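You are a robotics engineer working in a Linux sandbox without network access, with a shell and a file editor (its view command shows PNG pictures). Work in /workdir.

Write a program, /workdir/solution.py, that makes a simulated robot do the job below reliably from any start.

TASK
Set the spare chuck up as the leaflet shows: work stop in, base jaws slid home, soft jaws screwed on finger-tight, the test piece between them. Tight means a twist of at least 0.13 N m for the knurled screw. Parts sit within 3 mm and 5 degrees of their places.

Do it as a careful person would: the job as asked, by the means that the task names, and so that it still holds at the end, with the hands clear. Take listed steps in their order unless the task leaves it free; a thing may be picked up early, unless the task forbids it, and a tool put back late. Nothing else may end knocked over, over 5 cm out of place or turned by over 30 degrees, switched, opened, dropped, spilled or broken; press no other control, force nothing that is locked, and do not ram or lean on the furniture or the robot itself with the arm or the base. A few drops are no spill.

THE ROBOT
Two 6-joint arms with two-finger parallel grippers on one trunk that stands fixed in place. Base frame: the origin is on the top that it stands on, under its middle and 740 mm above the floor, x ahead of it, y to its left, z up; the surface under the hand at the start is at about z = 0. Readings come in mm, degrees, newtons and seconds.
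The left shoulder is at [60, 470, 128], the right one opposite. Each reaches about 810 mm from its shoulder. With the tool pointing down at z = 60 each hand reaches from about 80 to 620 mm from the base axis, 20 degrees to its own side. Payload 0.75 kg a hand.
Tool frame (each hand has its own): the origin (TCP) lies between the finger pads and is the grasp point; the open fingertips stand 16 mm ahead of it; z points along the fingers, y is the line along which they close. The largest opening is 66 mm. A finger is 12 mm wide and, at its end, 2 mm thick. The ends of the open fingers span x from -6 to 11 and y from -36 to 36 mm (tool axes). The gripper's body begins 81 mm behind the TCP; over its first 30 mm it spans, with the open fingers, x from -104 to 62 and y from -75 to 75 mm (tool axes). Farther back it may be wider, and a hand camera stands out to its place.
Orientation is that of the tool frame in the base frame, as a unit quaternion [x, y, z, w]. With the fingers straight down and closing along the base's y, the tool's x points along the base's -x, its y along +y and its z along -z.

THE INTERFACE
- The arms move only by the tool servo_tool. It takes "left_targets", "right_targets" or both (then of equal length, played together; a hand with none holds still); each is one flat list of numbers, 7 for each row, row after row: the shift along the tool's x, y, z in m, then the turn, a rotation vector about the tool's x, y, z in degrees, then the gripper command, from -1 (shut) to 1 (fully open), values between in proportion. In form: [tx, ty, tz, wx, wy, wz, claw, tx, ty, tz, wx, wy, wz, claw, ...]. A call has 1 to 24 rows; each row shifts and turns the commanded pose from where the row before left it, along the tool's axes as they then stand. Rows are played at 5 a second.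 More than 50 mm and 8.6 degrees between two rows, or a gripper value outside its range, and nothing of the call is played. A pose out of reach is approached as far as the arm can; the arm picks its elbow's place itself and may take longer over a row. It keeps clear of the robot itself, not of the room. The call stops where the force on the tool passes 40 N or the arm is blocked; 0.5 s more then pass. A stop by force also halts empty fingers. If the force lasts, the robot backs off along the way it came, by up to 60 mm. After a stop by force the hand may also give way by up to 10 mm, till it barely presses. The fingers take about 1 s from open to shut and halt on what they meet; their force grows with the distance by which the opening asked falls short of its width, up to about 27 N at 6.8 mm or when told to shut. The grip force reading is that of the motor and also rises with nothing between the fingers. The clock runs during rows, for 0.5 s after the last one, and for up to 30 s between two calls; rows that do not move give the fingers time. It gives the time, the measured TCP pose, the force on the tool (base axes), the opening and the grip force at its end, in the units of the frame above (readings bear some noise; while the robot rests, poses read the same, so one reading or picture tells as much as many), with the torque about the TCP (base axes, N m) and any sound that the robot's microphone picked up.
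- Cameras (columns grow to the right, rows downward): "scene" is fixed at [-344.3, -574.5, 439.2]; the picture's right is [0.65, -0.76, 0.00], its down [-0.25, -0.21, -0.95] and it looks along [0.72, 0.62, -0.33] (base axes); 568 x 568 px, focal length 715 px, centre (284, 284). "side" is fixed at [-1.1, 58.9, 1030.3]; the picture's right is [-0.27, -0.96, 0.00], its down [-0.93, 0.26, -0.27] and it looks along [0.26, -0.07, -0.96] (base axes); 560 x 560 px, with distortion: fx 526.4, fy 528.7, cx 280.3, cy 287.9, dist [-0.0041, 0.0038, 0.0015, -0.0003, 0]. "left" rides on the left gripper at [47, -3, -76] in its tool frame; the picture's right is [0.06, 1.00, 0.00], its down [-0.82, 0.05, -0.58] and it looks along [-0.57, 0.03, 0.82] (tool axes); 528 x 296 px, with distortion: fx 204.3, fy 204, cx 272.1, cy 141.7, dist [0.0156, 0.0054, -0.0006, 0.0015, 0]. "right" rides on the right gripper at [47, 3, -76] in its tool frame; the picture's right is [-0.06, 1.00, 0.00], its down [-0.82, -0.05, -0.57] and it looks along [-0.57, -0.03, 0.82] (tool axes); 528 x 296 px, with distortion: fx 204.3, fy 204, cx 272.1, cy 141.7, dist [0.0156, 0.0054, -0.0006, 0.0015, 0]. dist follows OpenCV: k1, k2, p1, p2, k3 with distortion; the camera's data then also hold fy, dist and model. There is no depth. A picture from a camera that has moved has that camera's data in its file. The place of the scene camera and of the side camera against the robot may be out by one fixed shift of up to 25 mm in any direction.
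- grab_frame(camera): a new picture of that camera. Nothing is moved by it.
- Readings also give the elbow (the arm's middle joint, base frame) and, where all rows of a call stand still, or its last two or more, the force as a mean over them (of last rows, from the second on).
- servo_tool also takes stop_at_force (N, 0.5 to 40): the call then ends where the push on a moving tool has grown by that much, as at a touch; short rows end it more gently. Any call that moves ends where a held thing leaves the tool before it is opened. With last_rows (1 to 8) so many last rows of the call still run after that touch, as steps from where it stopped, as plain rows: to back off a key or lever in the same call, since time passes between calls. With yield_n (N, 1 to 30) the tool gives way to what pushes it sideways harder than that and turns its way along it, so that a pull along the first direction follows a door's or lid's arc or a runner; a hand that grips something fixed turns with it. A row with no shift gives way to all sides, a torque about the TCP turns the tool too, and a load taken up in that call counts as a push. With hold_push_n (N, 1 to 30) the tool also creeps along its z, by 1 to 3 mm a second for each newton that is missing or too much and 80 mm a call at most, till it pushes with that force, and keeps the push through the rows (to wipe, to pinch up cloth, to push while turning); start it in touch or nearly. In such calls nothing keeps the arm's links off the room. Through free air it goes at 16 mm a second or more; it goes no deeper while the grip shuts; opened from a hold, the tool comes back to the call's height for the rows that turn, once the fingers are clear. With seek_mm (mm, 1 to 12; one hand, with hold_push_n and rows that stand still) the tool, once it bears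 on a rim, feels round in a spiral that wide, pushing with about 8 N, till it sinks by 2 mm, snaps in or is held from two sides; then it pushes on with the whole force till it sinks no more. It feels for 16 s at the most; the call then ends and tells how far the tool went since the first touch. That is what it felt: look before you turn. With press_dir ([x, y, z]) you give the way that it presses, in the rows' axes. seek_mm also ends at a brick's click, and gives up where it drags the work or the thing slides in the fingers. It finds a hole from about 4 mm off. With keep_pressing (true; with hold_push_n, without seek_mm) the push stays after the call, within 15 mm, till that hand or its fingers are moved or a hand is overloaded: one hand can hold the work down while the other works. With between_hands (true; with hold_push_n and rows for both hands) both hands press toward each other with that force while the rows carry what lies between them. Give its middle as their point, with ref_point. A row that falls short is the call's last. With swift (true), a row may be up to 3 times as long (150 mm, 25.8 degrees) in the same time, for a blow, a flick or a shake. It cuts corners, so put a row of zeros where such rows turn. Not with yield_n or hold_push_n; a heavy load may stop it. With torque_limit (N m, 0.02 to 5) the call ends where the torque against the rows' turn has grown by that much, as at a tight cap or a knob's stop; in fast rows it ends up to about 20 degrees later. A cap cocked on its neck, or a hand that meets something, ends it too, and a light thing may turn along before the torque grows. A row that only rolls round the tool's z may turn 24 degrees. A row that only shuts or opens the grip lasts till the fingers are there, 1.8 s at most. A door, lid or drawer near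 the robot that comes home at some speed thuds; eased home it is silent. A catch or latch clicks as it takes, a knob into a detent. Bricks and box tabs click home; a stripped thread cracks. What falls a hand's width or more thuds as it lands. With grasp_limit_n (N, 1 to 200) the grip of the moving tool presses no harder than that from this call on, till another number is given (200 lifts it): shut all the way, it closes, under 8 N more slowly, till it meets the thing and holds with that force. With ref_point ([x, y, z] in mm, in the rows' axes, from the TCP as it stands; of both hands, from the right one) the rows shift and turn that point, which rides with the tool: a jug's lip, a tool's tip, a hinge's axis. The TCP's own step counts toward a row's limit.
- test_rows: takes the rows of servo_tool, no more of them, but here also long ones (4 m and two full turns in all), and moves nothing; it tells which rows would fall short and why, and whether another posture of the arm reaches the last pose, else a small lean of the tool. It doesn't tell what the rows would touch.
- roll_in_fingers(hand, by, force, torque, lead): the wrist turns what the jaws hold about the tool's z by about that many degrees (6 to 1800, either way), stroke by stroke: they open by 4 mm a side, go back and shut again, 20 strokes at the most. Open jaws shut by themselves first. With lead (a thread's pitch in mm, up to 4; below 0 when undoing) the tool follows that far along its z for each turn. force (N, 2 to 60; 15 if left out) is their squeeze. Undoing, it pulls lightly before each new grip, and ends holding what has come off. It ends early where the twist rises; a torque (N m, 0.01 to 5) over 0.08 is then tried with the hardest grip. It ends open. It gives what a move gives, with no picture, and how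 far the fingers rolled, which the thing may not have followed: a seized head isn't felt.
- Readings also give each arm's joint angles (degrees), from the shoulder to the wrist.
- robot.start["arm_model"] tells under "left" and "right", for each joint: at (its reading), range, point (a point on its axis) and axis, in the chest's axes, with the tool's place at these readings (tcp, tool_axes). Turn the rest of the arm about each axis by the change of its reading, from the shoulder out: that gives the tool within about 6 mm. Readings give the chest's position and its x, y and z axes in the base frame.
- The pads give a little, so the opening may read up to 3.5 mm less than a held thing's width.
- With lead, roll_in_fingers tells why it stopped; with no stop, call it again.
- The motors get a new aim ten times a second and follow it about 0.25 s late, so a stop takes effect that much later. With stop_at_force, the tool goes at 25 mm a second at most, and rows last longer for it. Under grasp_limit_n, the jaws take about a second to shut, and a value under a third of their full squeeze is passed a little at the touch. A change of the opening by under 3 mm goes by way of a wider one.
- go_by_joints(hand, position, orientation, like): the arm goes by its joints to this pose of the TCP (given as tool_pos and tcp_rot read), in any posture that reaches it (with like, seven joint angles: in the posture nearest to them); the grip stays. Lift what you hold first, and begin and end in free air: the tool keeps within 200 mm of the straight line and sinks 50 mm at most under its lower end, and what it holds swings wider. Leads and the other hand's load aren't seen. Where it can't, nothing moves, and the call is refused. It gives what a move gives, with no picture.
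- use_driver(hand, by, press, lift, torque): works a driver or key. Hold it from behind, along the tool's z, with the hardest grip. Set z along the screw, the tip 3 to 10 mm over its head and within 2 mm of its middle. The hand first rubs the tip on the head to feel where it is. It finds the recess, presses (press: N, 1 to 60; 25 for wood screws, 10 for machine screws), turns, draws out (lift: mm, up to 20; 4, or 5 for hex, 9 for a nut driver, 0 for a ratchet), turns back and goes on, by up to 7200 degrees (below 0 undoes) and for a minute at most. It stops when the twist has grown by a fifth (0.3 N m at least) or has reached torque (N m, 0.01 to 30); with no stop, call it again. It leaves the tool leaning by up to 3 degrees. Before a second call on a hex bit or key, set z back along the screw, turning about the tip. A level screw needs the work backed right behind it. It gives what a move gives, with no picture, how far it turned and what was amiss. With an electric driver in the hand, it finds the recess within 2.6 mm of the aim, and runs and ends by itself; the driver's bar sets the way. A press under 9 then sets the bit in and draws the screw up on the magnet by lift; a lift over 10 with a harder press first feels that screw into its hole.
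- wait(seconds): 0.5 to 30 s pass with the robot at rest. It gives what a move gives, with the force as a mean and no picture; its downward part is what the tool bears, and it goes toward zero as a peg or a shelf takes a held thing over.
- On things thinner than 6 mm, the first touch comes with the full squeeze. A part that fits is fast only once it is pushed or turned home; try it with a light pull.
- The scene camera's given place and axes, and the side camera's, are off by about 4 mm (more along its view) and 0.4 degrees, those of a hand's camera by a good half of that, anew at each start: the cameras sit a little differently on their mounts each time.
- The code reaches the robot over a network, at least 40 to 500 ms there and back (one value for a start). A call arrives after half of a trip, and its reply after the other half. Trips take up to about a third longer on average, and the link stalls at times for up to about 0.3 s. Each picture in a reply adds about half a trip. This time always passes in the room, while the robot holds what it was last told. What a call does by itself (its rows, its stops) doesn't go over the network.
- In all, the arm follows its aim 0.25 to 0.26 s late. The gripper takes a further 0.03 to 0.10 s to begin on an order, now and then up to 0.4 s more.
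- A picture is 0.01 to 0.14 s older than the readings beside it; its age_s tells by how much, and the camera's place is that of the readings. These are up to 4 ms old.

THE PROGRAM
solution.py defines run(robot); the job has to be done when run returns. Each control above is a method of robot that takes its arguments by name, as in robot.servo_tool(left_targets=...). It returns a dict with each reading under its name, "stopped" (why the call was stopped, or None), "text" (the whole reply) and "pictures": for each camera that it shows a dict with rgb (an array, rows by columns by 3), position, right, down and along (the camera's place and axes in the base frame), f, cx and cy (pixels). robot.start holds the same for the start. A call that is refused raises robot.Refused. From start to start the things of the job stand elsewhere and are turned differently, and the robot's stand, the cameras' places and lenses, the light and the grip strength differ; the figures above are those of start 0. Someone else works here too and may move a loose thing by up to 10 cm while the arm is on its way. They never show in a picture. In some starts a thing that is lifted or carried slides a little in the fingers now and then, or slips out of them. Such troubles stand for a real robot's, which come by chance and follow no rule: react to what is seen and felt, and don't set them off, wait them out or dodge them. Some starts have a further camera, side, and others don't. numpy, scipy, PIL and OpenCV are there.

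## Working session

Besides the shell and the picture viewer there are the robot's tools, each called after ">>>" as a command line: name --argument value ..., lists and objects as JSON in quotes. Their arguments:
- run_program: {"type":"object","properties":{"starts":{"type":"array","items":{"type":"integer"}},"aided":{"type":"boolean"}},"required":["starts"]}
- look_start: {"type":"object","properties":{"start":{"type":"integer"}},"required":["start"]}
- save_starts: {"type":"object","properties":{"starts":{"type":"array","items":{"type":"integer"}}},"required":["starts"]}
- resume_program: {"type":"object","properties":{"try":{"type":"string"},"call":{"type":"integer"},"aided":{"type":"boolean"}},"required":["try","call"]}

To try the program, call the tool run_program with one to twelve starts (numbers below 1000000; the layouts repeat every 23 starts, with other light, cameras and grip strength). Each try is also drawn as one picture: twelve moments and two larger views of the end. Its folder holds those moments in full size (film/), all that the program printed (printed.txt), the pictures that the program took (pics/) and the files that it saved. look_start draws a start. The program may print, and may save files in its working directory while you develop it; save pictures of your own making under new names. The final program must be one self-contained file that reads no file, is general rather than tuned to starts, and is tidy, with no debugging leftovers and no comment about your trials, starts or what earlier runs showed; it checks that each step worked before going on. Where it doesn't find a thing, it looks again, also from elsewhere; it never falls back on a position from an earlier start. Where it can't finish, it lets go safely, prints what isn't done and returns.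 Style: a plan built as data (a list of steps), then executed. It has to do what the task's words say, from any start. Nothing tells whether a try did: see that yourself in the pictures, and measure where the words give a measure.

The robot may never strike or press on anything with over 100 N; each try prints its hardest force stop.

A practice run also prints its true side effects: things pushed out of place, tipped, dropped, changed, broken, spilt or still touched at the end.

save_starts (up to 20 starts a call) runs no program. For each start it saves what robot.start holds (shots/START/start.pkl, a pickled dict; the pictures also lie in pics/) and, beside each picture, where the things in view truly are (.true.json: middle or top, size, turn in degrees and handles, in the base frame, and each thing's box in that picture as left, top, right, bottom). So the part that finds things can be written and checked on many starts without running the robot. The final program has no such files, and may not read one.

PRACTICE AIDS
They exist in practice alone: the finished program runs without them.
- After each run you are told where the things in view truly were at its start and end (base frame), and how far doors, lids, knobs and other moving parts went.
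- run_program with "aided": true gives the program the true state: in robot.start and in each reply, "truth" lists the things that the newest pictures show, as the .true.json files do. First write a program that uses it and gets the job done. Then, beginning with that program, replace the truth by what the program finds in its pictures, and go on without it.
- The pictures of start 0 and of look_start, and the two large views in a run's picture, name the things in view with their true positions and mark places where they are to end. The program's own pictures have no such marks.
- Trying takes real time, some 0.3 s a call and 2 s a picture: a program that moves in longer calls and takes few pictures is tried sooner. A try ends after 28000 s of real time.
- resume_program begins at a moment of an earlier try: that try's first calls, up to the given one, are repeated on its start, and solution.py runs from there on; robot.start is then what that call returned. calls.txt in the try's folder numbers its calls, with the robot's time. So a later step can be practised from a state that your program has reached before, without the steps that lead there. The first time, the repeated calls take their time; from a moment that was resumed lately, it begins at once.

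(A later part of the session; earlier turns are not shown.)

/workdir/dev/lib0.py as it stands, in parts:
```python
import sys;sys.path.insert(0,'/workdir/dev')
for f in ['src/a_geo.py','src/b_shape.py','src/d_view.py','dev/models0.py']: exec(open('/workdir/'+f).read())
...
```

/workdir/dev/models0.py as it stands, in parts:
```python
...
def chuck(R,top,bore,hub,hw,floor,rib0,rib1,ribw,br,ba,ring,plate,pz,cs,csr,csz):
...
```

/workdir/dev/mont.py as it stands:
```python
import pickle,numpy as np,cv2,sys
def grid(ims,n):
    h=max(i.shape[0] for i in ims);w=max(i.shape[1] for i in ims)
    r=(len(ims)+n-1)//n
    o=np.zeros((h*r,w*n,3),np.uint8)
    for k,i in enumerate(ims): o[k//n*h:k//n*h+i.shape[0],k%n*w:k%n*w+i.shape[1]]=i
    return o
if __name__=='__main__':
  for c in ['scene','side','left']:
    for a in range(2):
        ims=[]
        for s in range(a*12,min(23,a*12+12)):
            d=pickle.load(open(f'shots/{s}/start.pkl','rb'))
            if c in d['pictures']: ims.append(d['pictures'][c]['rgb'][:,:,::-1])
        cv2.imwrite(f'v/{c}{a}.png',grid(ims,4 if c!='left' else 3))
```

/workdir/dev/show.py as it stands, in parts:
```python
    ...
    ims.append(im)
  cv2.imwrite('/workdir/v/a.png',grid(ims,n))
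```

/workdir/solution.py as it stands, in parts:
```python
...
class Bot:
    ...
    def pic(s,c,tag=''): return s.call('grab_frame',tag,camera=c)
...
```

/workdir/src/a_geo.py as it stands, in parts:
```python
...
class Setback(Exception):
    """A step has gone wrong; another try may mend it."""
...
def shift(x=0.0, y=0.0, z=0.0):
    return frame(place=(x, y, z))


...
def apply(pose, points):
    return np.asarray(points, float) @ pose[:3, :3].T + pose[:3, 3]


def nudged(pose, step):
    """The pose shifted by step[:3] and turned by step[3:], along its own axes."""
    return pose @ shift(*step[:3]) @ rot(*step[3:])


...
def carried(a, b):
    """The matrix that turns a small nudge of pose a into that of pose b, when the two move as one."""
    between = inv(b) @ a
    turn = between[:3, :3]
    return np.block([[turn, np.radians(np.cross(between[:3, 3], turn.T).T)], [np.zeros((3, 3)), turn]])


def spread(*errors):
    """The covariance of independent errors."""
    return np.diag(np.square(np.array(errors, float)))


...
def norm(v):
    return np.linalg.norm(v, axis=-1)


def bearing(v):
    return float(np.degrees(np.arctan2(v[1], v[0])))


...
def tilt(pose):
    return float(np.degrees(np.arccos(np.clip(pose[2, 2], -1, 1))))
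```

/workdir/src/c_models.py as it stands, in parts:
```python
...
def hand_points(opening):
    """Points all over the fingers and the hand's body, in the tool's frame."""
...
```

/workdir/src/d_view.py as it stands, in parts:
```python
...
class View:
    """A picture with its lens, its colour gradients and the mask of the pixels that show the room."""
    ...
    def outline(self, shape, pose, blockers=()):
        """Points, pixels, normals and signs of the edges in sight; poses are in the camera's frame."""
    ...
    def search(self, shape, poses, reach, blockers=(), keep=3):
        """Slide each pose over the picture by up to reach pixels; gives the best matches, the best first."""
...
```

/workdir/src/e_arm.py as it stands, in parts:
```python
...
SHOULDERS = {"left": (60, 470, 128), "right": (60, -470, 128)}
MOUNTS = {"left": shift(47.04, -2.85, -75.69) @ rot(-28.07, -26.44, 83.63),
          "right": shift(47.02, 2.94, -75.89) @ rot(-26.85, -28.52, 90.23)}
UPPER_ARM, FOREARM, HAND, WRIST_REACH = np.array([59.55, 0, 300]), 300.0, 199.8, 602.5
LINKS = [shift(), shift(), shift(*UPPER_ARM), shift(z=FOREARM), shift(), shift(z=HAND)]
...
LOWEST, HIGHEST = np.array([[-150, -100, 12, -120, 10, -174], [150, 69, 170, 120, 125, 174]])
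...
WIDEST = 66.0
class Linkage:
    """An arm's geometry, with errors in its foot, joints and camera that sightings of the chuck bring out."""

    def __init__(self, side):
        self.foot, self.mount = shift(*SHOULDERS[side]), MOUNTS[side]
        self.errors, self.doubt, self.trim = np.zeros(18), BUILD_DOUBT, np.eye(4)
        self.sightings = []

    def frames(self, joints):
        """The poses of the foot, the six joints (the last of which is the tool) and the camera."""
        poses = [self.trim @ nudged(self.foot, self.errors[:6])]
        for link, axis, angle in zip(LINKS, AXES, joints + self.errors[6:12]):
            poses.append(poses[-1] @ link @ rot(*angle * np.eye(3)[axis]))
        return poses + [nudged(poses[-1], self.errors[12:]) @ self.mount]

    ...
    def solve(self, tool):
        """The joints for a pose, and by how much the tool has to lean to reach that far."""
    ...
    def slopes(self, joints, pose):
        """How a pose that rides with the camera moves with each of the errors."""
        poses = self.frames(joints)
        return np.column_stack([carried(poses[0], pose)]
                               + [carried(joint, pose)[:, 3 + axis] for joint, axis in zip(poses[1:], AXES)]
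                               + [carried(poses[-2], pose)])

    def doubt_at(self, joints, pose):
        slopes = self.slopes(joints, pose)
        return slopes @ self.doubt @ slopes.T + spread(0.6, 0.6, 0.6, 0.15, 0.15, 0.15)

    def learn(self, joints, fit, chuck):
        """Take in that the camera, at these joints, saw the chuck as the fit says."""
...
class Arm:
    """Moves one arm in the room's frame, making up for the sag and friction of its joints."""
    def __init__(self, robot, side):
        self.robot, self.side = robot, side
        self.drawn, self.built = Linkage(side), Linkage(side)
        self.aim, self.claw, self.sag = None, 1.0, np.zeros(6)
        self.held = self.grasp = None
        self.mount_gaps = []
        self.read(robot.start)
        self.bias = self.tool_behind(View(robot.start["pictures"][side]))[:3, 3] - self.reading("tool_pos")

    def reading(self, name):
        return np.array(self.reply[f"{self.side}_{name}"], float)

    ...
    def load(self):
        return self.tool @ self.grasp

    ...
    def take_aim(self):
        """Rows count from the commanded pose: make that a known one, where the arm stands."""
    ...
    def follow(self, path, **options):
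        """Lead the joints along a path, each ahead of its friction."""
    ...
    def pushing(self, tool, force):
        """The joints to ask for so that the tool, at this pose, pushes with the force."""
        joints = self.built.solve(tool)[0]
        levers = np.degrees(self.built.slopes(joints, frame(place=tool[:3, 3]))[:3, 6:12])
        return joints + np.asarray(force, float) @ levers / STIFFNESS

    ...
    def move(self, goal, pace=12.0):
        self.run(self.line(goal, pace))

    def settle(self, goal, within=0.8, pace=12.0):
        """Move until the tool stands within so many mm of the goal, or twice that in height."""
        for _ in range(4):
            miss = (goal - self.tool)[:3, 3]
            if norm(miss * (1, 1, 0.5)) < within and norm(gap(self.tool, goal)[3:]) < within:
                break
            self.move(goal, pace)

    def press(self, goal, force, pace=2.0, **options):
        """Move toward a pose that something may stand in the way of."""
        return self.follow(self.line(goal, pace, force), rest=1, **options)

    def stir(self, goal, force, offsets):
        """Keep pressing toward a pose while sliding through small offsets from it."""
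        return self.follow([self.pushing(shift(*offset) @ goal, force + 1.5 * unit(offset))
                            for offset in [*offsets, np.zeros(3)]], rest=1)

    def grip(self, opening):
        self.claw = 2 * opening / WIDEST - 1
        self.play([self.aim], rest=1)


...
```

```bash
cd /workdir && python3 - <<'E'
p='/workdir/src/e_arm.py';s=open(p).read()
s=s.replace("UPPER_ARM, FOREARM, HAND, WRIST_REACH = np.array([59.55, 0, 300]), 300.0, 199.8, 602.5","UPPER_ARM, FOREARM, HAND = np.array([59.55, 0, 300]), 300.0, 199.8")
s=s.replace('''    def __init__(self, side):
        self.foot, self.mount = shift(*SHOULDERS[side]), MOUNTS[side]
''','''    def __init__(self, side, slack):
        self.foot, self.mount = shift(*SHOULDERS[side]), MOUNTS[side]
        self.reach = norm(UPPER_ARM) + FOREARM - slack
''').replace("WRIST_REACH","self.reach").replace("Linkage(side), Linkage(side)","Linkage(side, 0), Linkage(side, 3.3)")
open(p,'w').write(s)
E
cat > src/f_bench.py <<'E'


# ---------------------------------------------------------------- what is where

DOWN = rot(y=180)
ON_TABLE = spread(8, 8, 0.3, 0.1, 0.1, 8)
IN_PLACE = spread(1.5, 1.5, 1.5, 1, 1, 2)
IN_FINGERS = spread(1.5, 0.4, 1.5, 0.6, 2.5, 0.6)


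class Thing:
    def __init__(self, kind, pose):
        self.kind, self.pose, self.fitted = kind, pose, False

    @property
    def middle(self):
        return apply(self.pose, (0, 0, self.kind.size[2] / 2))


def corners(kind):
    return np.array([(x, y, z) for x in (-0.5, 0.5) for y in (-0.5, 0.5) for z in (0, 1)]) * kind.size


class Bench:
    """The arms and the things before them: keeps track of the things and takes the hands safely among them."""

    def __init__(self, robot):
        self.robot = robot
        self.arms = [Arm(robot, side) for side in SHOULDERS]
        self.mast, self.chuck = Thing(MAST, np.eye(4)), None
        self.things = [self.mast]

    def blockers(self, view, thing):
        return [(other.kind.shape, inv(view.pose) @ other.pose) for other in self.things
                if other is not thing and norm(other.middle - thing.middle) < 170]

    def look(self, arm):
        """Take a picture, and tell from it how the load lies in the hand and where the hand is by the chuck."""
        view = arm.picture()
        if arm.held:
            self.see_load(arm, view)
            arm.held.pose = arm.load
        if norm(self.chuck.middle - view.pose[:3, 3]) < 260:
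            fit = view.fit(CHUCK.shape, inv(view.pose) @ self.chuck.pose,
                           arm.built.doubt_at(arm.joints, self.chuck.pose), blockers=self.blockers(view, self.chuck))
            if fit.share > 0.45 and fit.hits > 25:
                arm.built.learn(arm.joints, fit, self.chuck.pose)
                view.pose = arm.built.frames(arm.joints)[-1]
        return view

    def see_load(self, arm, view):
        back, shape = inv(arm.built.frames(arm.joints)[-1]) @ arm.tool, arm.held.kind.shape
        carry = carried(shift(z=10), arm.grasp)
        fit = view.fit(shape, back @ arm.grasp, carry @ IN_FINGERS @ carry.T, reaches=(7, 5, 3.5, 2.5, 1.5, 1.5))
        arm.grasp = inv(back) @ fit.pose

    def measure(self, arm, view, thing, doubt):
        """Bring a thing's pose up to date; tells whether it is about where it was thought to be."""
        prior, blockers = inv(view.pose) @ thing.pose, self.blockers(view, thing)
        doubt = doubt + arm.built.doubt_at(arm.joints, thing.pose)
        starts = [prior] + view.search(thing.kind.shape, [prior], 20, blockers)
        fit = max((view.fit(thing.kind.shape, prior, doubt, start, blockers) for start in starts),
                  key=lambda fit: fit.share)
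        if fit.share > 0.4:
            thing.pose = view.pose @ fit.pose
        return fit.share > 0.4

    def clearance(self, points, but=None):
        return min(thing.kind.shape.clearance(apply(inv(thing.pose), points))
                   for thing in self.things if thing is not but)

    def outlook(self, arm, target, distance, roll=0):
        """A pose from which the hand's camera looks at a point, as steeply as the arm allows."""
        toward = shift(*target) @ rot(z=bearing(target - arm.built.foot[:3, 3]))
        for slant in (15, 25, 5, 35, 45, 55):
            tool = toward @ rot(y=-slant) @ DOWN @ shift(z=-distance) @ rot(z=90 + roll) @ inv(arm.built.mount)
            joints, lean = arm.built.solve(tool)
            if not lean and (LOWEST < joints).all() and (joints < HIGHEST).all():
                break
        return tool

    def raised(self, arm, tool):
        """The pose, lifted until hand and load pass over all that stands on the table."""
        points = hand_points(arm.opening)
        if arm.held:
            points = np.vstack([points, apply(arm.grasp, corners(arm.held.kind))])
        level = max([CHUCK_TOP] + [thing.pose[2, 3] + thing.kind.size[2] for thing in self.things if thing.fitted])
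        return shift(z=max(0, level + 20 - apply(tool, points)[:, 2].min())) @ tool

    def travel(self, arm, goal):
        """Go up, across and down to a pose; near the mast, swing out to turn the wrist."""
        if arm.aim is None:
            arm.take_aim()
        start, end = (arm.built.solve(self.raised(arm, pose))[0] for pose in (arm.tool, goal))
        route, hand = [start, end], hand_points(WIDEST)
        room = [MAST.shape.clearance(apply(inv(self.mast.pose) @ arm.built.tool(joints), hand))
                for joints in np.linspace(start, end, 25)]
        if min(room) < min(20, room[0], room[-1]):
            wide = (start + end) / 2
            wide[0] = np.clip(wide[0], -65, 65)
            route[1:1] = [np.r_[wide[:5], start[5]], np.r_[wide[:5], end[5]]]
        arm.run(route)
        if self.raised(arm, goal)[2, 3] > goal[2, 3]:
            arm.move(goal, 20)

    def park(self, arm):
        x, y, _ = SHOULDERS[arm.side]
        rest = shift(x + 220, 0.85 * y, 230) @ DOWN
        if norm(gap(arm.tool, rest)[:3]) > 30:
            self.travel(arm, rest)

    def make_way(self, arm):
        for other in self.arms:
            if other is not arm:
                self.park(other)

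    def find_chuck(self):
        view = View(self.robot.start["pictures"]["scene"])
        guesses = [inv(view.pose) @ shift(x, y) for x in (170, 260, 350) for y in (-50, 30, 110)]
        fit = max((view.fit(CHUCK.shape, pose, spread(30, 30, 30, 0.5, 0.5, 10))
                   for pose in view.search(CHUCK.shape, guesses, 50)), key=lambda fit: fit.share)
        self.chuck = Thing(CHUCK, set_down(view, fit.pose, CHUCK_TOP))
        self.things.append(self.chuck)

    def calibrate(self, arm):
        self.make_way(arm)
        for distance, roll in ((270, 0), (190, 70), (190, -70)):
            self.travel(arm, self.outlook(arm, apply(self.chuck.pose, (0, 0, CHUCK_TOP)), distance, roll))
            view = arm.picture()
            prior = inv(view.pose) @ self.chuck.pose
            doubt = arm.built.doubt_at(arm.joints, self.chuck.pose)
            guesses = [prior @ shift(z=z) @ rot(z=turn) for z in (-10, 0, 10) for turn in (-6, 0, 6)]
            fit = max((view.fit(CHUCK.shape, prior, doubt, start, reaches=(8, 6, 5, 3.5, 2.5, 1.5, 1.5))
                       for start in view.search(CHUCK.shape, guesses, 70)), key=lambda fit: fit.share)
            if fit.share > 0.5:
                if not any(other.built.sightings for other in self.arms):
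                    self.chuck.pose[:2, 3] = (view.pose @ fit.pose)[:2, 3]
                arm.built.learn(arm.joints, fit, self.chuck.pose)


def set_down(view, pose, height):
    """The upright pose on the table that shows the point at this height on the same ray as the pose does."""
    eye, pose = view.pose[:3, 3], view.pose @ pose
    ray = apply(pose, (0, 0, height)) - eye
    return shift(*(eye + ray * (height - eye[2]) / ray[2])[:2]) @ rot(z=bearing(pose[:, 0]))
E
cat > src/h_job.py <<'E'


# ---------------------------------------------------------------- handling

PITCHES = (0, 10, -10, 20, -20, 30, -30, 40)
SEARCH = [(0, 0), (0, 0)] + [apply(rot(z=137.5 * k), (0.5 * np.sqrt(k), 0, 0))[:2] for k in range(1, 9)]
CIRCLE = np.array([apply(rot(z=angle), (1, 0, 0)) for angle in range(0, 405, 45)])


def grasp_of(kind, turn, pitch):
    """The pose of a part in the tool's frame when the fingers, so turned and pitched, hold it."""
    x, top, low = kind.hold
    tool = shift(x, 0, (top + low) / 2) @ rot(z=turn) @ rot(y=-pitch) @ DOWN @ shift(-2.5, 0, (top - low) / 2 - 17)
    return inv(shift(z=low - apply(tool, FINGER_EDGE[1:3])[:, 2].min()) @ tool)


def open_for(kind):
    return min(kind.size[1] + 18, WIDEST)


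class Fitter:
    """Picks parts up and puts them into the chuck."""

    def __init__(self, bench):
        self.bench = bench

    def strain(self, arm, tools, opening, thing):
        """How awkward the worst of these poses is; infinite where the arm can't take one or would hit something."""
        spots = [other.middle[:2] for other in self.bench.things] + [foot[:2] for foot in SHOULDERS.values()]
        border, worst = ConvexHull(spots).equations, 0.0
        for tool in tools:
            joints, lean = arm.built.solve(tool)
            leeway = np.minimum(joints - LOWEST, HIGHEST - joints).min()
            if lean > 3 or leeway < 2:
                return np.inf
            points = apply(tool, hand_points(opening))
            room = self.bench.clearance(points, thing)
            if room < 0.5 or points[:, 2].min() < 1:
                return np.inf
            overhang = (points[:, :2] @ border[:, :2].T + border[:, 2]).max()
            worst = max(worst, 10 * lean + max(0, 40 - joints[2]) + 2 * max(0, 10 - leeway)
                        + max(0, overhang - 60) + 10 * max(0, 4 - room))
        return worst

    def plan_grasp(self, thing, way):
        """The easiest arm, grasp and, for a round part, its turn at both ends, to bring it through the poses."""
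        kind, options = thing.kind, []
        spins = [rot(z=spin) for spin in (range(0, 360, 15) if kind.round else [0])]
        for pitch in PITCHES:
            if options and min(option[0] for option in options) <= abs(pitch):
                break
            for arm in self.bench.arms:
                for turn in [0] if kind.round else [0, 180]:
                    grasp = grasp_of(kind, turn, pitch)
                    ends = [[self.strain(arm, [pose @ spin @ inv(grasp) for pose in poses], opening, thing)
                             for spin in spins]
                            for poses, opening in (([thing.pose], open_for(kind)), (way, kind.size[1] + 8))]
                    options.append((abs(pitch) * (1 if pitch > 0 else 1.5) + np.min(ends, 1).sum(), arm, grasp,
                                    *(spins[best] for best in np.argmin(ends, 1))))
        cost, *choice = min(options, key=lambda option: option[0])
        if cost == np.inf:
            raise Setback(f"no hand can bring the {kind.name} to its place")
        return choice

    def pick(self, thing, way):
        """Take a part so that it can be brought through the poses; gives the arm and the turn to give them."""
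        bench, kind = self.bench, thing.kind
        arm, grasp, spin, end_spin = self.plan_grasp(thing, way)
        thing.pose = thing.pose @ spin
        bench.make_way(arm)
        arm.grip(WIDEST)
        bench.travel(arm, shift(z=55) @ thing.pose @ inv(grasp))
        if not bench.measure(arm, bench.look(arm), thing, ON_TABLE):
            raise Setback(f"the {kind.name} isn't where it was")
        arm.grip(open_for(kind))
        arm.settle(shift(z=kind.size[2] - kind.hold[2] + 6) @ thing.pose @ inv(grasp), 2)
        if not bench.measure(arm, bench.look(arm), thing, ON_TABLE):
            raise Setback(f"the {kind.name} isn't where it was")
        arm.settle(thing.pose @ inv(grasp), 1, pace=6)
        arm.grip(0)
        if not -4.5 < arm.opening - kind.size[1] < 2:
            raise Setback(f"the fingers didn't shut on the {kind.name}")
        slip = gap(np.eye(4), inv(arm.tool) @ thing.pose @ inv(grasp)) * (1, 0, 1, 0, 1, 0)
        arm.held, arm.grasp = thing, nudged(np.eye(4), slip) @ grasp
        arm.move(shift(z=28) @ arm.tool, 6)
        return arm, end_spin

    def bring(self, arm, pose):
        """Hold the load at a pose, by sight."""
        arm.settle(pose @ inv(arm.grasp), 1.5, pace=6)
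        self.bench.look(arm)
        arm.settle(pose @ inv(arm.grasp), 0.7, pace=6)

    def lower(self, thing, seat, depth):
        """Put a part down into a seat whose rim it meets so many mm higher."""
        arm, spin = self.pick(thing, [shift(z=depth + 4) @ seat, seat])
        seat = seat @ spin

        def height():
            return (arm.load - seat)[2, 3]

        self.bench.travel(arm, shift(z=depth + 25) @ seat @ inv(arm.grasp))
        self.bench.look(arm)
        for offset in SEARCH:
            self.bring(arm, shift(*offset, depth + 4) @ seat)
            goal, force = shift(*offset, depth - 4.5) @ seat @ inv(arm.grasp), (0, 0, -1)
            arm.press(goal, force)
            for size in (0.7, 1.4):
                if height() > depth - 2.5:
                    arm.stir(goal, force, size * CIRCLE)
            if height() < depth - 2.5:
                goal, force = seat @ inv(arm.grasp), (0, 0, -6)
                arm.press(goal, force, 3)
                if height() > 1:
                    arm.stir(goal, force, 0.7 * CIRCLE)
                if height() < 1.5:
                    return self.let_go(arm, seat)
        raise Setback(f"the {thing.kind.name} doesn't go into its place")

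    def slide(self, thing, home):
        """Feed a base jaw into its slot, nose up onto the slot's floor, then level it and push it home."""
        half = BASE.size[0] / 2
        mouth = home @ shift(CHUCK_RADIUS - BASE_HOME)
        inward = -mouth[:3, 0]

        def at(out, aside=0.0, up=0.0, rise=0.0):
            return mouth @ shift(out, aside, up) @ rot(y=rise) @ shift(half)

        def nose():
            return apply(inv(mouth) @ arm.load, (-half, 0, 0))[0]

        arm, _ = self.pick(thing, [at(4, 0, 3, 5), home])
        self.bench.travel(arm, at(-25, 0, 50) @ inv(arm.grasp))
        self.bench.look(arm)
        arm.settle(at(4, 0, 30, 5) @ inv(arm.grasp), 1.5)
        for _, aside in SEARCH:
            self.bring(arm, at(3, aside, 2.5, 5))
            arm.press(at(-1.5, aside, 2.5, 5) @ inv(arm.grasp), inward)
            goal, force = at(-3.5, aside, -1.5, 5) @ inv(arm.grasp), 2 * inward + (0, 0, -2)
            arm.press(goal, force, 1)
            for size in (0.8, 1.6):
                if nose() > -2.5:
                    arm.stir(goal, force, size * CIRCLE[:, 1:2] * mouth[:3, 1])
            if nose() < -2.5:
                arm.press(at(-5, 0, 0.2) @ inv(arm.grasp), 2 * inward)
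                arm.press(at(-9, 0, 0.3) @ inv(arm.grasp), 2 * inward)
            if nose() < -7:
                arm.press(shift(z=0.3) @ home @ inv(arm.grasp), 8 * inward, 4, stop_at_force=20)
                return self.let_go(arm, home)
        raise Setback("the base jaw doesn't go into its slot")

    def let_go(self, arm, seat):
        """Ease off, open, draw the hand up and see that the part sits in its seat."""
        thing = arm.held
        arm.follow([arm.joints])
        thing.pose, arm.held = arm.load, None
        arm.grip(thing.kind.size[1] + 8)
        arm.move(shift(z=thing.kind.size[2] - thing.kind.hold[2] + 8) @ arm.tool, 6)
        arm.grip(WIDEST)
        thing.fitted = True
        self.bench.measure(arm, self.bench.look(arm), thing, IN_PLACE)
E
cat > dev/harness.py <<'E'


# ---------------------------------------------------------------- dev harness
import pickle, time, traceback, sys, base64, zlib
np.set_printoptions(precision=1, suppress=True, linewidth=200)
EV=[];TXT=[];NOW={'t':0,'pic':-1,'truth':{}}
def say(*a):
    TXT.append('%6.1f '%NOW['t']+' '.join(str(x) for x in a))
def fm(a,d=1): return '['+' '.join(f'{x:.{d}f}' for x in np.ravel(a))+']'
def who(n=2,k=3):
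    f=sys._getframe(n);o=[]
    while f and len(o)<k:
        if f.f_code.co_name not in('<genexpr>','<listcomp>','<lambda>','play','follow','run','max'): o.append(f.f_code.co_name)
        f=f.f_back
    return '<'.join(o)
class Spy:
    def __init__(s,r): s.r=r;s.start=r.start;s.Refused=r.Refused;s.n=0;s.bench=None;s.ref=None
    def __getattr__(s,name):
        def call(**k):
            try: r=getattr(s.r,name)(**k)
            except s.r.Refused as e: say('REFUSED',name,e);raise
            s.n+=1
            if name=='grab_frame':
                NOW['pic']+=1;p=dict(r['pictures'][k['camera']]);p['rgb']=cv2.imencode('.png',p['rgb'])[1];EV.append(('pic',NOW['pic'],k['camera'],p,r.get('truth'),snapshot(s.bench)))
            elif 'time' in r:
                NOW['t']=r['time'];NOW['call']=(s.n,name[:5],who(),len(k.get('left_targets',k.get('right_targets',[])))//7)
            return r
        return call
def snapshot(b):
    if b is None: return None
    return [(t.kind.name,t.pose.copy(),t.fitted) for t in b.things]
_read=Arm.read
def read(s,r):
    _read(s,r)
    if 'call' in NOW and s.robot.bench is not None:
        ref=s.robot.ref;x=s.load if s.held else s.tool
        pos=fm(gap(ref,x)) if s.held and ref is not None and not s.held.kind.round else fm((x-ref)[:3,3])+'t%.1f'%tilt(x) if s.held and ref is not None else fm(x[:3,3])
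        extra=' '.join(l for l in r['text'].split('\n') if not l.startswith(('time','left_','right_','chest')))
        say(*NOW['call'],s.side[0],pos,'o%.1f'%s.opening,'F'+fm(s.reading('contact_force'),0),extra[:330])
Arm.read=read
_fit=View.fit
def fit(s,shape,prior,doubt,start=None,blockers=(),**k):
    f=_fit(s,shape,prior,doubt,start,blockers,**k)
    nm=next((v.name for v in globals().values() if isinstance(v,Kind) and v.shape is shape),'other')
    w=who(2,2)
    if not w.startswith(('find_mount','scan','detect')):
        EV.append(('fit',NOW['pic'],nm,tuple(f),prior,doubt,s.outline(shape,f.pose,blockers)[1].astype(np.float32),s.pose.copy()))
        say('   pic',NOW['pic'],w,nm,'%.2f'%f.share,f.hits,fm(gap(prior,f.pose)))
    return f
View.fit=fit
_picture=Arm.picture
def picture(s):
    v=_picture(s);EV.append(('view',NOW['pic'],s.side,v.pose.copy(),s.built.mount.copy(),s.opening,s.joints.copy()));return v
Arm.picture=picture
class P(pickle.Pickler):
    def persistent_id(s,o):
        if isinstance(o,Spy): return 'robot'
        if isinstance(o,(Kind,type)) and not isinstance(o,np.dtype):
            for k,v in globals().items():
                if v is o and (isinstance(o,Kind) or o.__module__==Arm.__module__): return k
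def save_state(spy,name,state):
    import io;b=io.BytesIO()
    for a in spy.bench.arms: a.reply={k:v for k,v in a.reply.items() if k not in('pictures','arm_model')}
    P(b).dump(state);open(f'state_{name}_{spy.n}.bin','wb').write(b.getvalue());say('=== STATE',name,'call',spy.n)
def load_state(spy,blob):
    import io
    class U(pickle.Unpickler):
        def persistent_load(s,k): return spy if k=='robot' else globals()[k]
    return U(io.BytesIO(zlib.decompress(base64.b64decode(blob)))).load()
def dump():
    pickle.dump(EV,open('ev.pkl','wb'));open('trace.txt','w').write('\n'.join(TXT)+'\n')
E
cat > dev/m1.py <<'E'
def run(robot):
    spy=Spy(robot)
    try:
        if STATE:
            bench,first,seats=load_state(spy,STATE);spy.bench=bench
        else:
            bench=spy.bench=Bench(spy);first=0;seats={}
            bench.find_chuck();say('chuck',fm(bench.chuck.pose[:3,3]))
            for arm in bench.arms[::-1]:
                bench.calibrate(arm);say(arm.side,fm(arm.built.errors),len(arm.mount_gaps))
            K={k.name:k for k in (HOLDER,STOP,BASE,SOFT,SCREW,RING)}
            off=np.r_[bench.chuck.pose[:2,3]-(np.round((bench.chuck.pose[:2,3]-(35,0))/50)*50+(35,0)),0];say('off',off)
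            T=robot.start['truth'];T=T['things'] if isinstance(T,dict) else T
            for t in T:
                if t['name'] in K: bench.things.append(Thing(K[t['name']],shift(*off)@shift(*t['centre'][:2],t['foot_top_z'][0])@rot(z=t['yaw'])))
            bench.mast.pose=shift(*off)
        F=Fitter(bench);C=bench.chuck.pose
        steps=[(STOP,0)]+[(k,s) for k in (BASE,SOFT,SCREW) for s in SLOTS]
        for i,(k,s) in list(enumerate(steps))[first:LAST]:
            save_state(spy,i,(bench,i,seats))
            t=next(t for t in bench.things if t.kind is k and not t.fitted)
            seat={STOP.name:lambda:C@shift(z=CHUCK_TOP-SPIGOT),BASE.name:lambda:C@rot(z=s)@shift(BASE_HOME,0,SLOT_FLOOR),SOFT.name:lambda:seats[BASE.name,s].pose@shift(THREAD_X-SOFT_HOLE_X,0,BASE_TOP),SCREW.name:lambda:seats[SOFT.name,s].pose@shift(SOFT_HOLE_X)}[k.name]()
            spy.ref=seat
            if k is BASE: F.slide(t,seat)
            else: F.lower(t,seat,{STOP.name:SPIGOT,SOFT.name:7.2,SCREW.name:SOFT_LOW}[k.name])
            seats[k.name,s]=t;say('DONE',k.name,fm(gap(seat,t.pose)));print(TXT[-1])
        save_state(spy,LAST,(bench,LAST,seats))
    except Exception: print(traceback.format_exc()[-700:])
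    finally: dump()
E
cat > dev/build.py <<'E'
# build.py MAIN [LAST] [state file]   -> dev solution;  build.py final -> clean solution
import sys,glob,base64,zlib
s=''.join(open(f).read() for f in sorted(glob.glob('/workdir/src/*.py')))
if sys.argv[1]!='final':
    st=base64.b64encode(zlib.compress(open(glob.glob(sys.argv[3])[0],'rb').read())) if len(sys.argv)>3 else None
    s+=open('/workdir/dev/harness.py').read()+f'STATE={st!r}\nLAST={sys.argv[2] if len(sys.argv)>2 else 99}\n'+open(f'/workdir/dev/{sys.argv[1]}.py').read()
open('/workdir/solution.py','w').write(s);compile(s,'s','exec')
E
cat > dev/ov.py <<'E'
# ov.py RUN scale cols pic[:crop|:a(uto)] ... : pictures with their fits drawn (best fit per name); suffix r = raw
import sys,glob,pickle,cv2,numpy as np,os
sys.path.insert(0,'/workdir/dev')
from mont import grid
if os.path.exists('/workdir/v/a.png'): os.remove('/workdir/v/a.png')
sc,n=float(sys.argv[2]),int(sys.argv[3]);ims=[];run=sys.argv[1];C={}
for a in sys.argv[4:]:
    if '/' in a: run,a=a.split('/')
    if run not in C: C[run]=pickle.load(open(glob.glob(f'/workdir/runs/{run.replace("s","_start")}'+('' if 's' in run else '*'))[0]+'/ev.pkl','rb'))
    EV=C[run]
    raw=a.endswith('r');a=a.rstrip('r');a,_,c=a.partition(':');a=int(a)
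    p=[e for e in EV if e[0]=='pic' and e[1]==a]
    if not p: continue
    im=cv2.imdecode(p[0][3]['rgb'],1)[:,:,::-1];g=np.log(.5)/np.log(max(.1,min(.5,np.median(im)/255)));im=cv2.resize((255*(im/255)**max(g,.6)).astype(np.uint8),None,fx=sc,fy=sc,interpolation=cv2.INTER_CUBIC)
    best={}
    for e in EV:
        if e[0]=='fit' and e[1]==a:
            k=(e[2],tuple((e[4][:3,3]/30).round()))
            if k not in best or e[3][1]>best[k][3][1]: best[k]=e
    for k,e in enumerate(best.values()):
        for q in ([] if raw else e[6]): cv2.circle(im,tuple(np.rint(((q+.5)*sc-.5)*16).astype(int)),6 if sc<2.5 else 12,[(0,0,255),(0,255,0),(255,0,255),(255,255,0)][k%4],-1,cv2.LINE_AA,4)
    if c:
        if c[0]=='a': m=np.mean([e for e in best.values() if e[2]!='chuck'][-1][6],0);w=int(c[1:] or 70);c=np.maximum([m[0]-w,m[1]-w,m[0]+w,m[1]+w],0)
        else: c=[int(x) for x in c.split(',')]
        im=im[int(c[1]*sc):int(c[3]*sc),int(c[0]*sc):int(c[2]*sc)].copy()
    cv2.putText(im,str(a),(4,16),0,.5,(0,255,255),1);ims.append(im)
cv2.imwrite('/workdir/v/a.png',grid(ims,n))
E
cat > dev/fake.py <<'E'
# offline smoke test of geometry
import glob,pickle
for f in sorted(glob.glob('/workdir/src/*.py')): exec(open(f).read())
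np.set_printoptions(precision=2,suppress=True,linewidth=200)
if __name__=='__main__':
    L=Linkage('left',3.3);L.errors=np.random.randn(18);T=shift(300,50,100)@rot(z=40)@DOWN
    q,l=L.solve(T);print(q,l,gap(L.tool(q),T))
    T2=shift(400,-50,100)@DOWN;q2,l=L.solve(T2);print(q2,l,gap(L.tool(q2),T2))
    X=shift(10,20,100)@rot(30,20,10);P=L.frames(q)[-1]@X;J=L.slopes(q,P);d=np.random.randn(18)*.01;L.errors+=d;print(gap(P,L.frames(q)[-1]@X)*100,J@d*100)
    print(L.pushing(T,(0,0,-5))-L.solve(T)[0]); print(inv(grasp_of(BASE,0,0)),inv(grasp_of(SCREW,0,40)))
E
python3 dev/fake.py; python3 dev/build.py m1 2
```

```text
[-59.91  26.63  75.26  -0.06  76.3  -99.37] 0.0 [ 0.  0.  0. -0. -0.  0.]
[-56.49  55.9   23.09  -0.08  86.94 -55.96] 12.255994730771235 [  0.    -0.    -0.   -10.25   6.72  -0.  ]
[-11.65  10.37  24.31   1.19   3.03  -1.34] [-11.66  10.39  24.31   1.17   3.03  -1.35]Traceback (most recent call last):
  File "/workdir/dev/fake.py", line 10, in <module>
    print(L.pushing(T,(0,0,-5))-L.solve(T)[0]); print(inv(grasp_of(BASE,0,0)),inv(grasp_of(SCREW,0,40)))
          ^^^^^^^^^
AttributeError: 'Linkage' object has no attribute 'pushing'
```

>>> run_program --starts '[0]' --aided true

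```text
start 0: the program ran to its end; ended at 117 s after 70 calls; force stops 0; side effects: none; picture: runs/010_start0/film.png
truly, at the start (base frame, mm): work stop middle [418.0, 185.0, 17.0], turned -116.0 degrees; base jaw middle [218.0, 205.0, 21.0], turned -159.0 degrees; soft jaw middle [186.0, -137.0, 15.0], turned -27.0 degrees; base jaw middle [217.0, 273.0, 21.0], turned 140.0 degrees; soft jaw middle [282.0, -127.0, 15.0], turned -6.0 degrees; base jaw middle [330.0, 320.0, 21.0], turned 170.0 degrees; soft jaw middle [252.0, -280.0, 15.0], turned -1.0 degrees; test piece middle [361.0, 384.0, 24.0], turned -95.0 degrees; knurled screw middle [377.0, -195.0, 25.0], turned -93.0 degrees; knurled screw middle [374.0, -245.0, 25.0], turned -93.0 degrees; knurled screw middle [372.0, -294.0, 25.0], turned -93.0 degrees; screw holder middle [374.0, -245.0, 12.0], turned -93.0 degrees; parts bin middle [535.0, -440.0, 63.0], turned -90.0 degrees; leaflet middle [570.0, 34.0, 133.0], turned -90.0 degrees
truly, at the end (base frame, mm): work stop middle [285.0, 50.0, 69.0], turned 48.0 degrees; base jaw middle [225.0, 50.0, 69.0], turned 180.0 degrees; soft jaw middle [186.0, -137.0, 15.0], turned -27.0 degrees; base jaw middle [217.0, 273.0, 21.0], turned 140.0 degrees; soft jaw middle [282.0, -127.0, 15.0], turned -6.0 degrees; base jaw middle [330.0, 320.0, 21.0], turned 170.0 degrees; soft jaw middle [252.0, -280.0, 15.0], turned -1.0 degrees; test piece middle [361.0, 384.0, 24.0], turned -95.0 degrees; knurled screw middle [377.0, -195.0, 25.0], turned -93.0 degrees; knurled screw middle [374.0, -245.0, 25.0], turned -93.0 degrees; knurled screw middle [372.0, -294.0, 25.0], turned -93.0 degrees; screw holder middle [374.0, -245.0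, 12.0], turned -93.0 degrees; parts bin middle [535.0, -440.0, 63.0], turned -90.0 degrees; leaflet middle [570.0, 34.0, 133.0], turned -90.0 degrees
  73.7 DONE work stop [-0.5 0.5 0.6 -0.1 -0.0 0.1]
 116.8 DONE base jaw [-2.1 -0.6 0.9 -0.1 1.5 0.0]
```

```bash
cd /workdir && cut -c1-210 runs/010*/trace.txt
```

```text
   0.0    pic -1 find_chuck<<module> chuck 0.81 468 [-2.7 -1.1 1.5 0.5 -0.0 0.4]
   0.0    pic -1 find_chuck<<module> chuck 0.81 468 [-13.5 -10.5 7.0 0.5 -0.0 0.4]
   0.0    pic -1 find_chuck<<module> chuck 0.81 467 [30.2 30.0 -17.7 0.5 -0.0 0.4]
   0.0 chuck [262.6 33.5 0.0]
   1.1 1 go_by take_aim<travel<park 0 l [289.4 21.2 241.8] o65.9 F[-3 5 -3] 
   4.2 2 servo travel<park<make_way 12 l [279.6 399.9 230.7] o65.9 F[4 -1 2] left joints allow a turn about the tool's z of: [190.0, -150.0]
   5.1 3 go_by take_aim<travel<calibrate 0 r [411.1 -333.7 240.3] o65.9 F[2 2 1] 
   8.0 4 servo travel<calibrate<<module> 11 r [232.1 -41.5 230.2] o65.9 F[-3 -6 -3] right joints allow a turn about the tool's z of: [170.0, -170.0]
   8.0    pic 0 calibrate<<module> chuck 0.85 540 [7.7 13.3 -0.8 0.5 3.1 1.2]
   8.0    pic 0 calibrate<<module> chuck 0.85 540 [7.7 13.3 -0.8 0.5 3.1 1.2]
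   8.0    pic 0 calibrate<<module> chuck 0.85 540 [7.7 13.3 -0.8 0.5 3.1 1.2]
  11.8 6 servo travel<calibrate<<module> 12 r [255.5 25.1 168.5] o65.9 F[-4 -7 -2] right joints allow a turn about the tool's z of: [120.0, -220.0]
  11.8    pic 1 calibrate<<module> chuck 0.76 451 [1.7 1.7 1.8 0.4 -0.0 0.1]
  11.8    pic 1 calibrate<<module> chuck 0.76 451 [1.7 1.7 1.8 0.4 -0.0 0.1]
  11.8    pic 1 calibrate<<module> chuck 0.76 451 [1.7 1.7 1.8 0.4 -0.0 0.1]
  17.1 8 servo travel<calibrate<<module> 20 r [261.7 17.0 168.5] o65.9 F[2 8 1] right joints allow a turn about the tool's z of: [240.0, -110.0]
  17.1    pic 2 calibrate<<module> chuck 0.75 438 [0.0 0.3 0.4 0.1 0.3 -0.0]
  17.1    pic 2 calibrate<<module> chuck 0.75 438 [0.0 0.3 0.4 0.1 0.3 -0.0]
  17.1    pic 2 calibrate<<module> chuck 0.75 438 [0.0 0.3 0.4 0.1 0.3 -0.0]
  17.1 right [-15.9 -2.3 2.7 -0.0 -0.0 1.3 0.1 0.6 -0.4 -3.0 -0.9 1.9 -0.2 0.1 -0.1 -0.0 -0.0 0.0] 3
  22.4 10 servo travel<park<make_way 20 r [279.1 -398.5 230.2] o65.9 F[2 1 2] right joints allow a turn about the tool's z of: [160.0, -190.0]
  25.3 11 servo travel<calibrate<<module> 11 l [248.0 93.8 243.1] o65.9 F[-3 6 -4] left joints allow a turn about the tool's z of: [170.0, -170.0]
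  25.3    pic 3 calibrate<<module> chuck 0.82 494 [15.5 18.6 -0.8 2.5 0.7 0.3]
  25.3    pic 3 calibrate<<module> chuck 0.82 494 [15.5 18.6 -0.8 2.5 0.7 0.3]
  25.3    pic 3 calibrate<<module> chuck 0.82 494 [15.5 18.6 -0.8 2.5 0.7 0.3]
  29.1 13 servo travel<calibrate<<module> 12 l [259.9 72.3 168.0] o65.9 F[2 -5 1] left joints allow a turn about the tool's z of: [120.0, -230.0]
  29.1    pic 4 calibrate<<module> chuck 0.77 459 [0.2 -1.9 -0.9 -0.7 0.1 0.1]
  29.1    pic 4 calibrate<<module> chuck 0.77 459 [0.2 -1.9 -0.9 -0.7 0.1 0.1]
  29.1    pic 4 calibrate<<module> chuck 0.77 459 [0.2 -1.9 -0.9 -0.7 0.1 0.1]
  34.4 15 servo travel<calibrate<<module> 20 l [254.9 70.0 168.8] o65.9 F[-2 3 -1] left joints allow a turn about the tool's z of: [220.0, -130.0]
  34.4    pic 5 calibrate<<module> chuck 0.74 440 [1.2 0.0 1.0 -0.0 -0.1 0.1]
  34.4    pic 5 calibrate<<module> chuck 0.74 440 [1.2 0.0 1.0 -0.0 -0.1 0.1]
  34.4    pic 5 calibrate<<module> chuck 0.74 440 [1.2 0.0 1.0 -0.0 -0.1 0.1]
  34.4 left [-24.2 -4.4 -1.8 -0.3 0.2 0.4 0.0 -0.2 -0.1 0.1 -2.0 0.7 -0.2 -0.0 -0.2 0.0 -0.1 0.0] 3
  34.4 off [-14.8  -3.1   0. ]
  34.4 === STATE 0 call 16
  36.3 17 servo grip<pick<lower 2 l [254.2 69.7 167.8] o65.9 F[-2 2 -0] left joints allow a turn about the tool's z of: [220.0, -130.0]
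  41.5 18 servo travel<pick<lower 22 l [400.8 182.2 106.3] o65.9 F[-1 -1 1] left joints allow a turn about the tool's z of: [50.0, -290.0]
  42.6 19 servo move<travel<pick 2 l [399.7 181.1 94.4] o65.9 F[0 -0 2] left joints allow a turn about the tool's z of: [50.0, -290.0]
  42.6    pic 6 measure<pick work stop 0.90 139 [-0.3 -1.2 0.1 -0.0 -0.2 -2.8]
  42.6    pic 6 measure<pick work stop 0.90 139 [-0.5 -1.2 0.8 -0.1 -0.1 -2.9]
  44.1 21 servo grip<pick<lower 2 l [399.6 181.2 93.8] o65.9 F[-0 -1 1] left joints allow a turn about the tool's z of: [50.0, -290.0]
  45.8 22 servo move<settle<pick 5 l [400.5 182.3 56.5] o65.9 F[1 -2 3] left joints allow a turn about the tool's z of: [50.0, -300.0]
  45.8    pic 7 look<pick chuck 0.77 79 [-0.3 -0.0 0.1 -0.2 0.1 -0.0]
  45.8    pic 7 measure<pick work stop 0.85 131 [-0.6 0.0 0.8 -0.1 0.0 0.1]
  45.8    pic 7 measure<pick work stop 0.85 131 [-0.6 0.0 0.8 -0.1 0.0 -0.1]
  47.6 24 servo move<settle<pick 4 l [401.8 181.9 40.0] o65.9 F[0 0 2] left joints allow a turn about the tool's z of: [50.0, -300.0]
  49.1 25 servo grip<pick<lower 2 l [401.8 182.2 39.6] o47.2 F[1 -1 11] left joints allow a turn about the tool's z of: [50.0, -300.0]
  51.1 26 servo move<pick<lower 6 l [130.9 137.4 -31.0]t1.4 o47.2 F[1 1 -6] left joints allow a turn about the tool's z of: [50.0, -300.0]
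  56.6 27 servo travel<lower<<module> 24 l [-1.7 0.8 42.8]t0.2 o47.2 F[-2 4 -5] left joints allow a turn about the tool's z of: [230.0, -110.0]
  56.6    pic 8 see_load<look work stop 0.86 107 [-0.1 -0.1 -0.8 0.0 -0.3 0.0]
  56.6    pic 8 look<lower chuck 0.88 164 [0.0 -0.0 -0.6 0.1 -0.1 0.1]
  58.8 29 servo move<settle<bring 5 l [-0.8 -0.0 22.1]t0.1 o47.2 F[-0 -1 -2] left joints allow a turn about the tool's z of: [230.0, -110.0]
  58.8    pic 9 see_load<look work stop 0.87 108 [0.3 0.0 -0.1 -0.0 -0.1 -0.0]
  58.8    pic 9 look<bring chuck 0.93 180 [0.2 -0.1 0.4 0.0 -0.0 0.0]
  60.2 31 servo move<settle<bring 2 l [-1.0 -0.3 22.0]t0.2 o47.2 F[-3 2 -4] left joints allow a turn about the tool's z of: [230.0, -110.0]
  61.3 32 servo move<settle<bring 2 l [-0.4 -0.2 20.4]t0.2 o47.2 F[2 -5 -4] left joints allow a turn about the tool's z of: [230.0, -110.0]
  62.4 33 servo move<settle<bring 2 l [-1.0 -0.5 21.5]t0.3 o47.2 F[-1 2 -5] left joints allow a turn about the tool's z of: [230.0, -110.0]
  63.6 34 servo move<settle<bring 2 l [-0.8 -0.4 21.9]t0.2 o47.2 F[-1 1 -6] left joints allow a turn about the tool's z of: [230.0, -110.0]
  65.5 35 servo press<lower<<module> 6 l [0.8 0.0 13.5]t0.2 o47.2 F[-0 -1 -2] left joints allow a turn about the tool's z of: [230.0, -110.0]
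  67.4 36 servo press<lower<<module> 6 l [0.3 -0.2 -0.1]t0.3 o47.2 F[0 2 9] left joints allow a turn about the tool's z of: [230.0, -110.0]
  68.4 37 servo let_go<lower<<module> 1 l [0.2 -0.3 0.4]t0.3 o47.2 F[-2 2 -5] left joints allow a turn about the tool's z of: [230.0, -110.0]
  70.7 38 servo grip<let_go<lower 2 l [272.2 47.1 91.4] o56.2 F[2 -3 1] left joints allow a turn about the tool's z of: [230.0, -110.0]
  72.4 39 servo move<let_go<lower 5 l [273.0 46.0 115.2] o56.2 F[0 -0 -3] left joints allow a turn about the tool's z of: [230.0, -110.0]
  73.7 40 servo grip<let_go<lower 2 l [273.2 45.8 115.9] o65.9 F[1 -0 -1] left joints allow a turn about the tool's z of: [230.0, -110.0]
  73.7    pic 10 look<let_go chuck 0.85 230 [0.1 -0.1 -0.4 0.1 -0.0 0.0]
  73.7    pic 10 measure<let_go work stop 0.87 103 [-0.7 0.7 0.2 -0.4 -0.1 -0.0]
  73.7    pic 10 measure<let_go work stop 0.87 103 [-0.7 0.7 0.2 -0.4 -0.1 -0.0]
  73.7 DONE work stop [-0.5 0.5 0.6 -0.1 -0.0 0.1]
  73.7 === STATE 1 call 41
  75.2 42 servo grip<pick<slide 2 l [273.2 45.6 117.0] o65.9 F[1 -1 -2] left joints allow a turn about the tool's z of: [230.0, -110.0]
  80.3 43 servo travel<pick<slide 22 l [201.8 200.3 125.6] o65.9 F[2 -3 -0] left joints allow a turn about the tool's z of: [70.0, -270.0]
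  81.6 44 servo move<travel<pick 3 l [200.9 199.9 98.8] o65.9 F[1 -1 2] left joints allow a turn about the tool's z of: [70.0, -270.0]
  81.6    pic 11 look<pick chuck 0.91 51 [0.7 0.1 1.0 -0.1 0.0 0.0]
  81.6    pic 11 measure<pick base jaw 0.80 200 [1.2 -0.7 -0.6 0.1 0.1 -0.5]
  81.6    pic 11 measure<pick base jaw 0.80 200 [1.2 -0.7 -0.6 0.1 0.1 -0.5]
  83.5 46 servo grip<pick<slide 2 l [199.9 200.0 96.5] o38.2 F[-0 1 1] left joints allow a turn about the tool's z of: [70.0, -270.0]
  85.0 47 servo move<settle<pick 4 l [199.6 200.2 64.9] o38.2 F[-0 0 2] left joints allow a turn about the tool's z of: [70.0, -270.0]
  85.0    pic 12 look<pick chuck 0.00 0 [0.0 0.0 0.0 0.0 0.0 0.0]
  85.0    pic 12 measure<pick base jaw 0.80 198 [0.1 0.3 -0.1 0.0 -0.0 0.2]
  85.0    pic 12 measure<pick base jaw 0.80 198 [0.1 0.3 -0.1 0.0 -0.0 0.2]
  87.1 49 servo move<settle<pick 5 l [199.9 200.1 41.7] o38.2 F[0 -0 2] left joints allow a turn about the tool's z of: [70.0, -270.0]
  88.2 50 servo move<settle<pick 2 l [199.0 201.6 40.0] o38.2 F[0 0 1] left joints allow a turn about the tool's z of: [70.0, -270.0]
  89.9 51 servo grip<pick<slide 2 l [198.9 201.7 39.8] o19.8 F[0 2 2] left joints allow a turn about the tool's z of: [70.0, -270.0]
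  91.8 52 servo move<pick<slide 6 l [7.9 -157.8 -24.4 -0.9 -0.2 20.2] o19.8 F[-0 -1 -5] left joints allow a turn about the tool's z of: [70.0, -270.0]
  93.9 53 servo travel<slide<<module> 7 l [25.0 0.1 57.4 0.0 -0.1 0.1] o19.8 F[-2 6 -3] left joints allow a turn about the tool's z of: [60.0, -280.0]
  95.0 54 servo move<travel<slide 2 l [24.3 1.0 50.2 0.1 0.3 -0.1] o19.8 F[-1 -0 -1] left joints allow a turn about the tool's z of: [60.0, -280.0]
  95.0    pic 13 see_load<look base jaw 0.73 166 [-0.6 -0.0 1.2 -0.1 -0.1 0.1]
  95.0    pic 13 look<slide chuck 0.94 82 [0.5 -0.3 -0.1 -0.0 0.0 -0.0]
  97.0 56 servo move<settle<slide 5 l [53.4 -0.2 24.5 -0.3 4.8 -0.2] o19.8 F[1 -5 -3] left joints allow a turn about the tool's z of: [70.0, -270.0]
  98.1 57 servo move<settle<slide 2 l [54.3 -0.5 25.9 -0.3 4.8 -0.2] o19.8 F[0 -1 -5] left joints allow a turn about the tool's z of: [70.0, -270.0]
 100.0 58 servo move<settle<bring 6 l [52.1 0.7 1.5 0.1 5.2 0.0] o19.8 F[-0 1 -2] left joints allow a turn about the tool's z of: [70.0, -270.0]
 100.0    pic 14 see_load<look base jaw 0.78 176 [0.3 0.0 -0.4 0.0 -0.0 0.1]
 100.0    pic 14 look<bring chuck 0.91 40 [-0.2 -0.1 0.1 0.0 -0.0 0.1]
 101.5 60 servo move<settle<bring 2 l [52.6 0.3 0.5 0.1 5.0 0.2] o19.8 F[0 0 -1] left joints allow a turn about the tool's z of: [70.0, -270.0]
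 103.0 61 servo press<slide<<module> 4 l [47.3 0.6 0.1 0.1 5.2 0.2] o19.8 F[-2 5 -2] left joints allow a turn about the tool's z of: [70.0, -270.0]
 104.9 62 servo press<slide<<module> 6 l [45.2 0.1 -2.5 0.1 5.2 0.2] o19.8 F[-2 0 2] left joints allow a turn about the tool's z of: [70.0, -270.0]
 106.4 63 servo press<slide<<module> 4 l [42.4 -0.6 -0.3 0.0 0.1 0.0] o19.8 F[-2 3 -4] left joints allow a turn about the tool's z of: [70.0, -280.0]
 107.5 64 servo press<slide<<module> 2 l [40.0 -0.5 -0.1 -0.2 0.1 0.0] o19.8 F[-3 4 -4] left joints allow a turn about the tool's z of: [70.0, -280.0]
 111.0 65 servo press<slide<<module> 12 l [-1.8 -0.7 0.9 -0.0 0.3 0.1] o19.8 F[-7 4 -3] left joints allow a turn about the tool's z of: [60.0, -280.0]
 111.9 66 servo let_go<slide<<module> 1 l [-1.8 -0.8 0.8 -0.2 0.3 0.1] o19.8 F[0 -0 -4] left joints allow a turn about the tool's z of: [60.0, -280.0]
 113.4 67 servo grip<let_go<slide 2 l [207.8 47.1 89.2] o27.7 F[-0 2 -1] left joints allow a turn about the tool's z of: [60.0, -280.0]
 115.3 68 servo move<let_go<slide 6 l [208.0 46.1 116.1] o27.7 F[-0 0 -1] left joints allow a turn about the tool's z of: [60.0, -280.0]
 116.8 69 servo grip<let_go<slide 2 l [208.0 46.0 117.5] o65.9 F[1 -3 -2] left joints allow a turn about the tool's z of: [60.0, -280.0]
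 116.8    pic 15 look<let_go chuck 1.00 112 [0.2 0.0 -0.1 -0.1 -0.0 -0.1]
 116.8    pic 15 measure<let_go base jaw 0.84 196 [-0.2 0.2 0.1 0.0 1.1 -0.1]
 116.8    pic 15 measure<let_go base jaw 0.84 196 [-0.2 0.2 0.1 0.0 1.1 -0.1]
 116.8 DONE base jaw [-2.1 -0.6 0.9 -0.1 1.5 0.0]
 116.8 === STATE 2 call 70
```

```bash
cd /workdir && python3 - <<'E'
p='/workdir/dev/harness.py';s=open(p).read()
s=s.replace("'right_','chest')))","'right_','chest')) and 'joints allow' not in l)")
s=s.replace("""    TXT.append('%6.1f '%NOW['t']+' '.join(str(x) for x in a))""","""    TXT.append('%.0f '%NOW['t']+' '.join(str(x) for x in a))""")
s=s.replace("'<lambda>','play'","'<lambda>','<module>','play'").replace("(s.n,name[:5],who(),","(s.n,'' if name=='servo_tool' else name[:5],who(2,2),")
s=s.replace("""        say('   pic',NOW['pic'],w,nm,'%.2f'%f.share,f.hits,fm(gap(prior,f.pose)))""","""        key=(NOW['pic'],nm,prior.tobytes())
        if NOW.get('key')==key:
            if f.share<=NOW['share']: return f
            TXT.pop()
        NOW['key'],NOW['share']=key,f.share
        say('  pic',NOW['pic'],w.split('<')[0],nm,'%.2f'%f.share,f.hits,fm(gap(prior,f.pose)))""")
open(p,'w').write(s)
E
python3 dev/ov.py 010 2 2 9:130,0,400,200 13:130,0,400,200 14:130,0,400,200 15:130,0,400,200
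```

```text
(no output)
```

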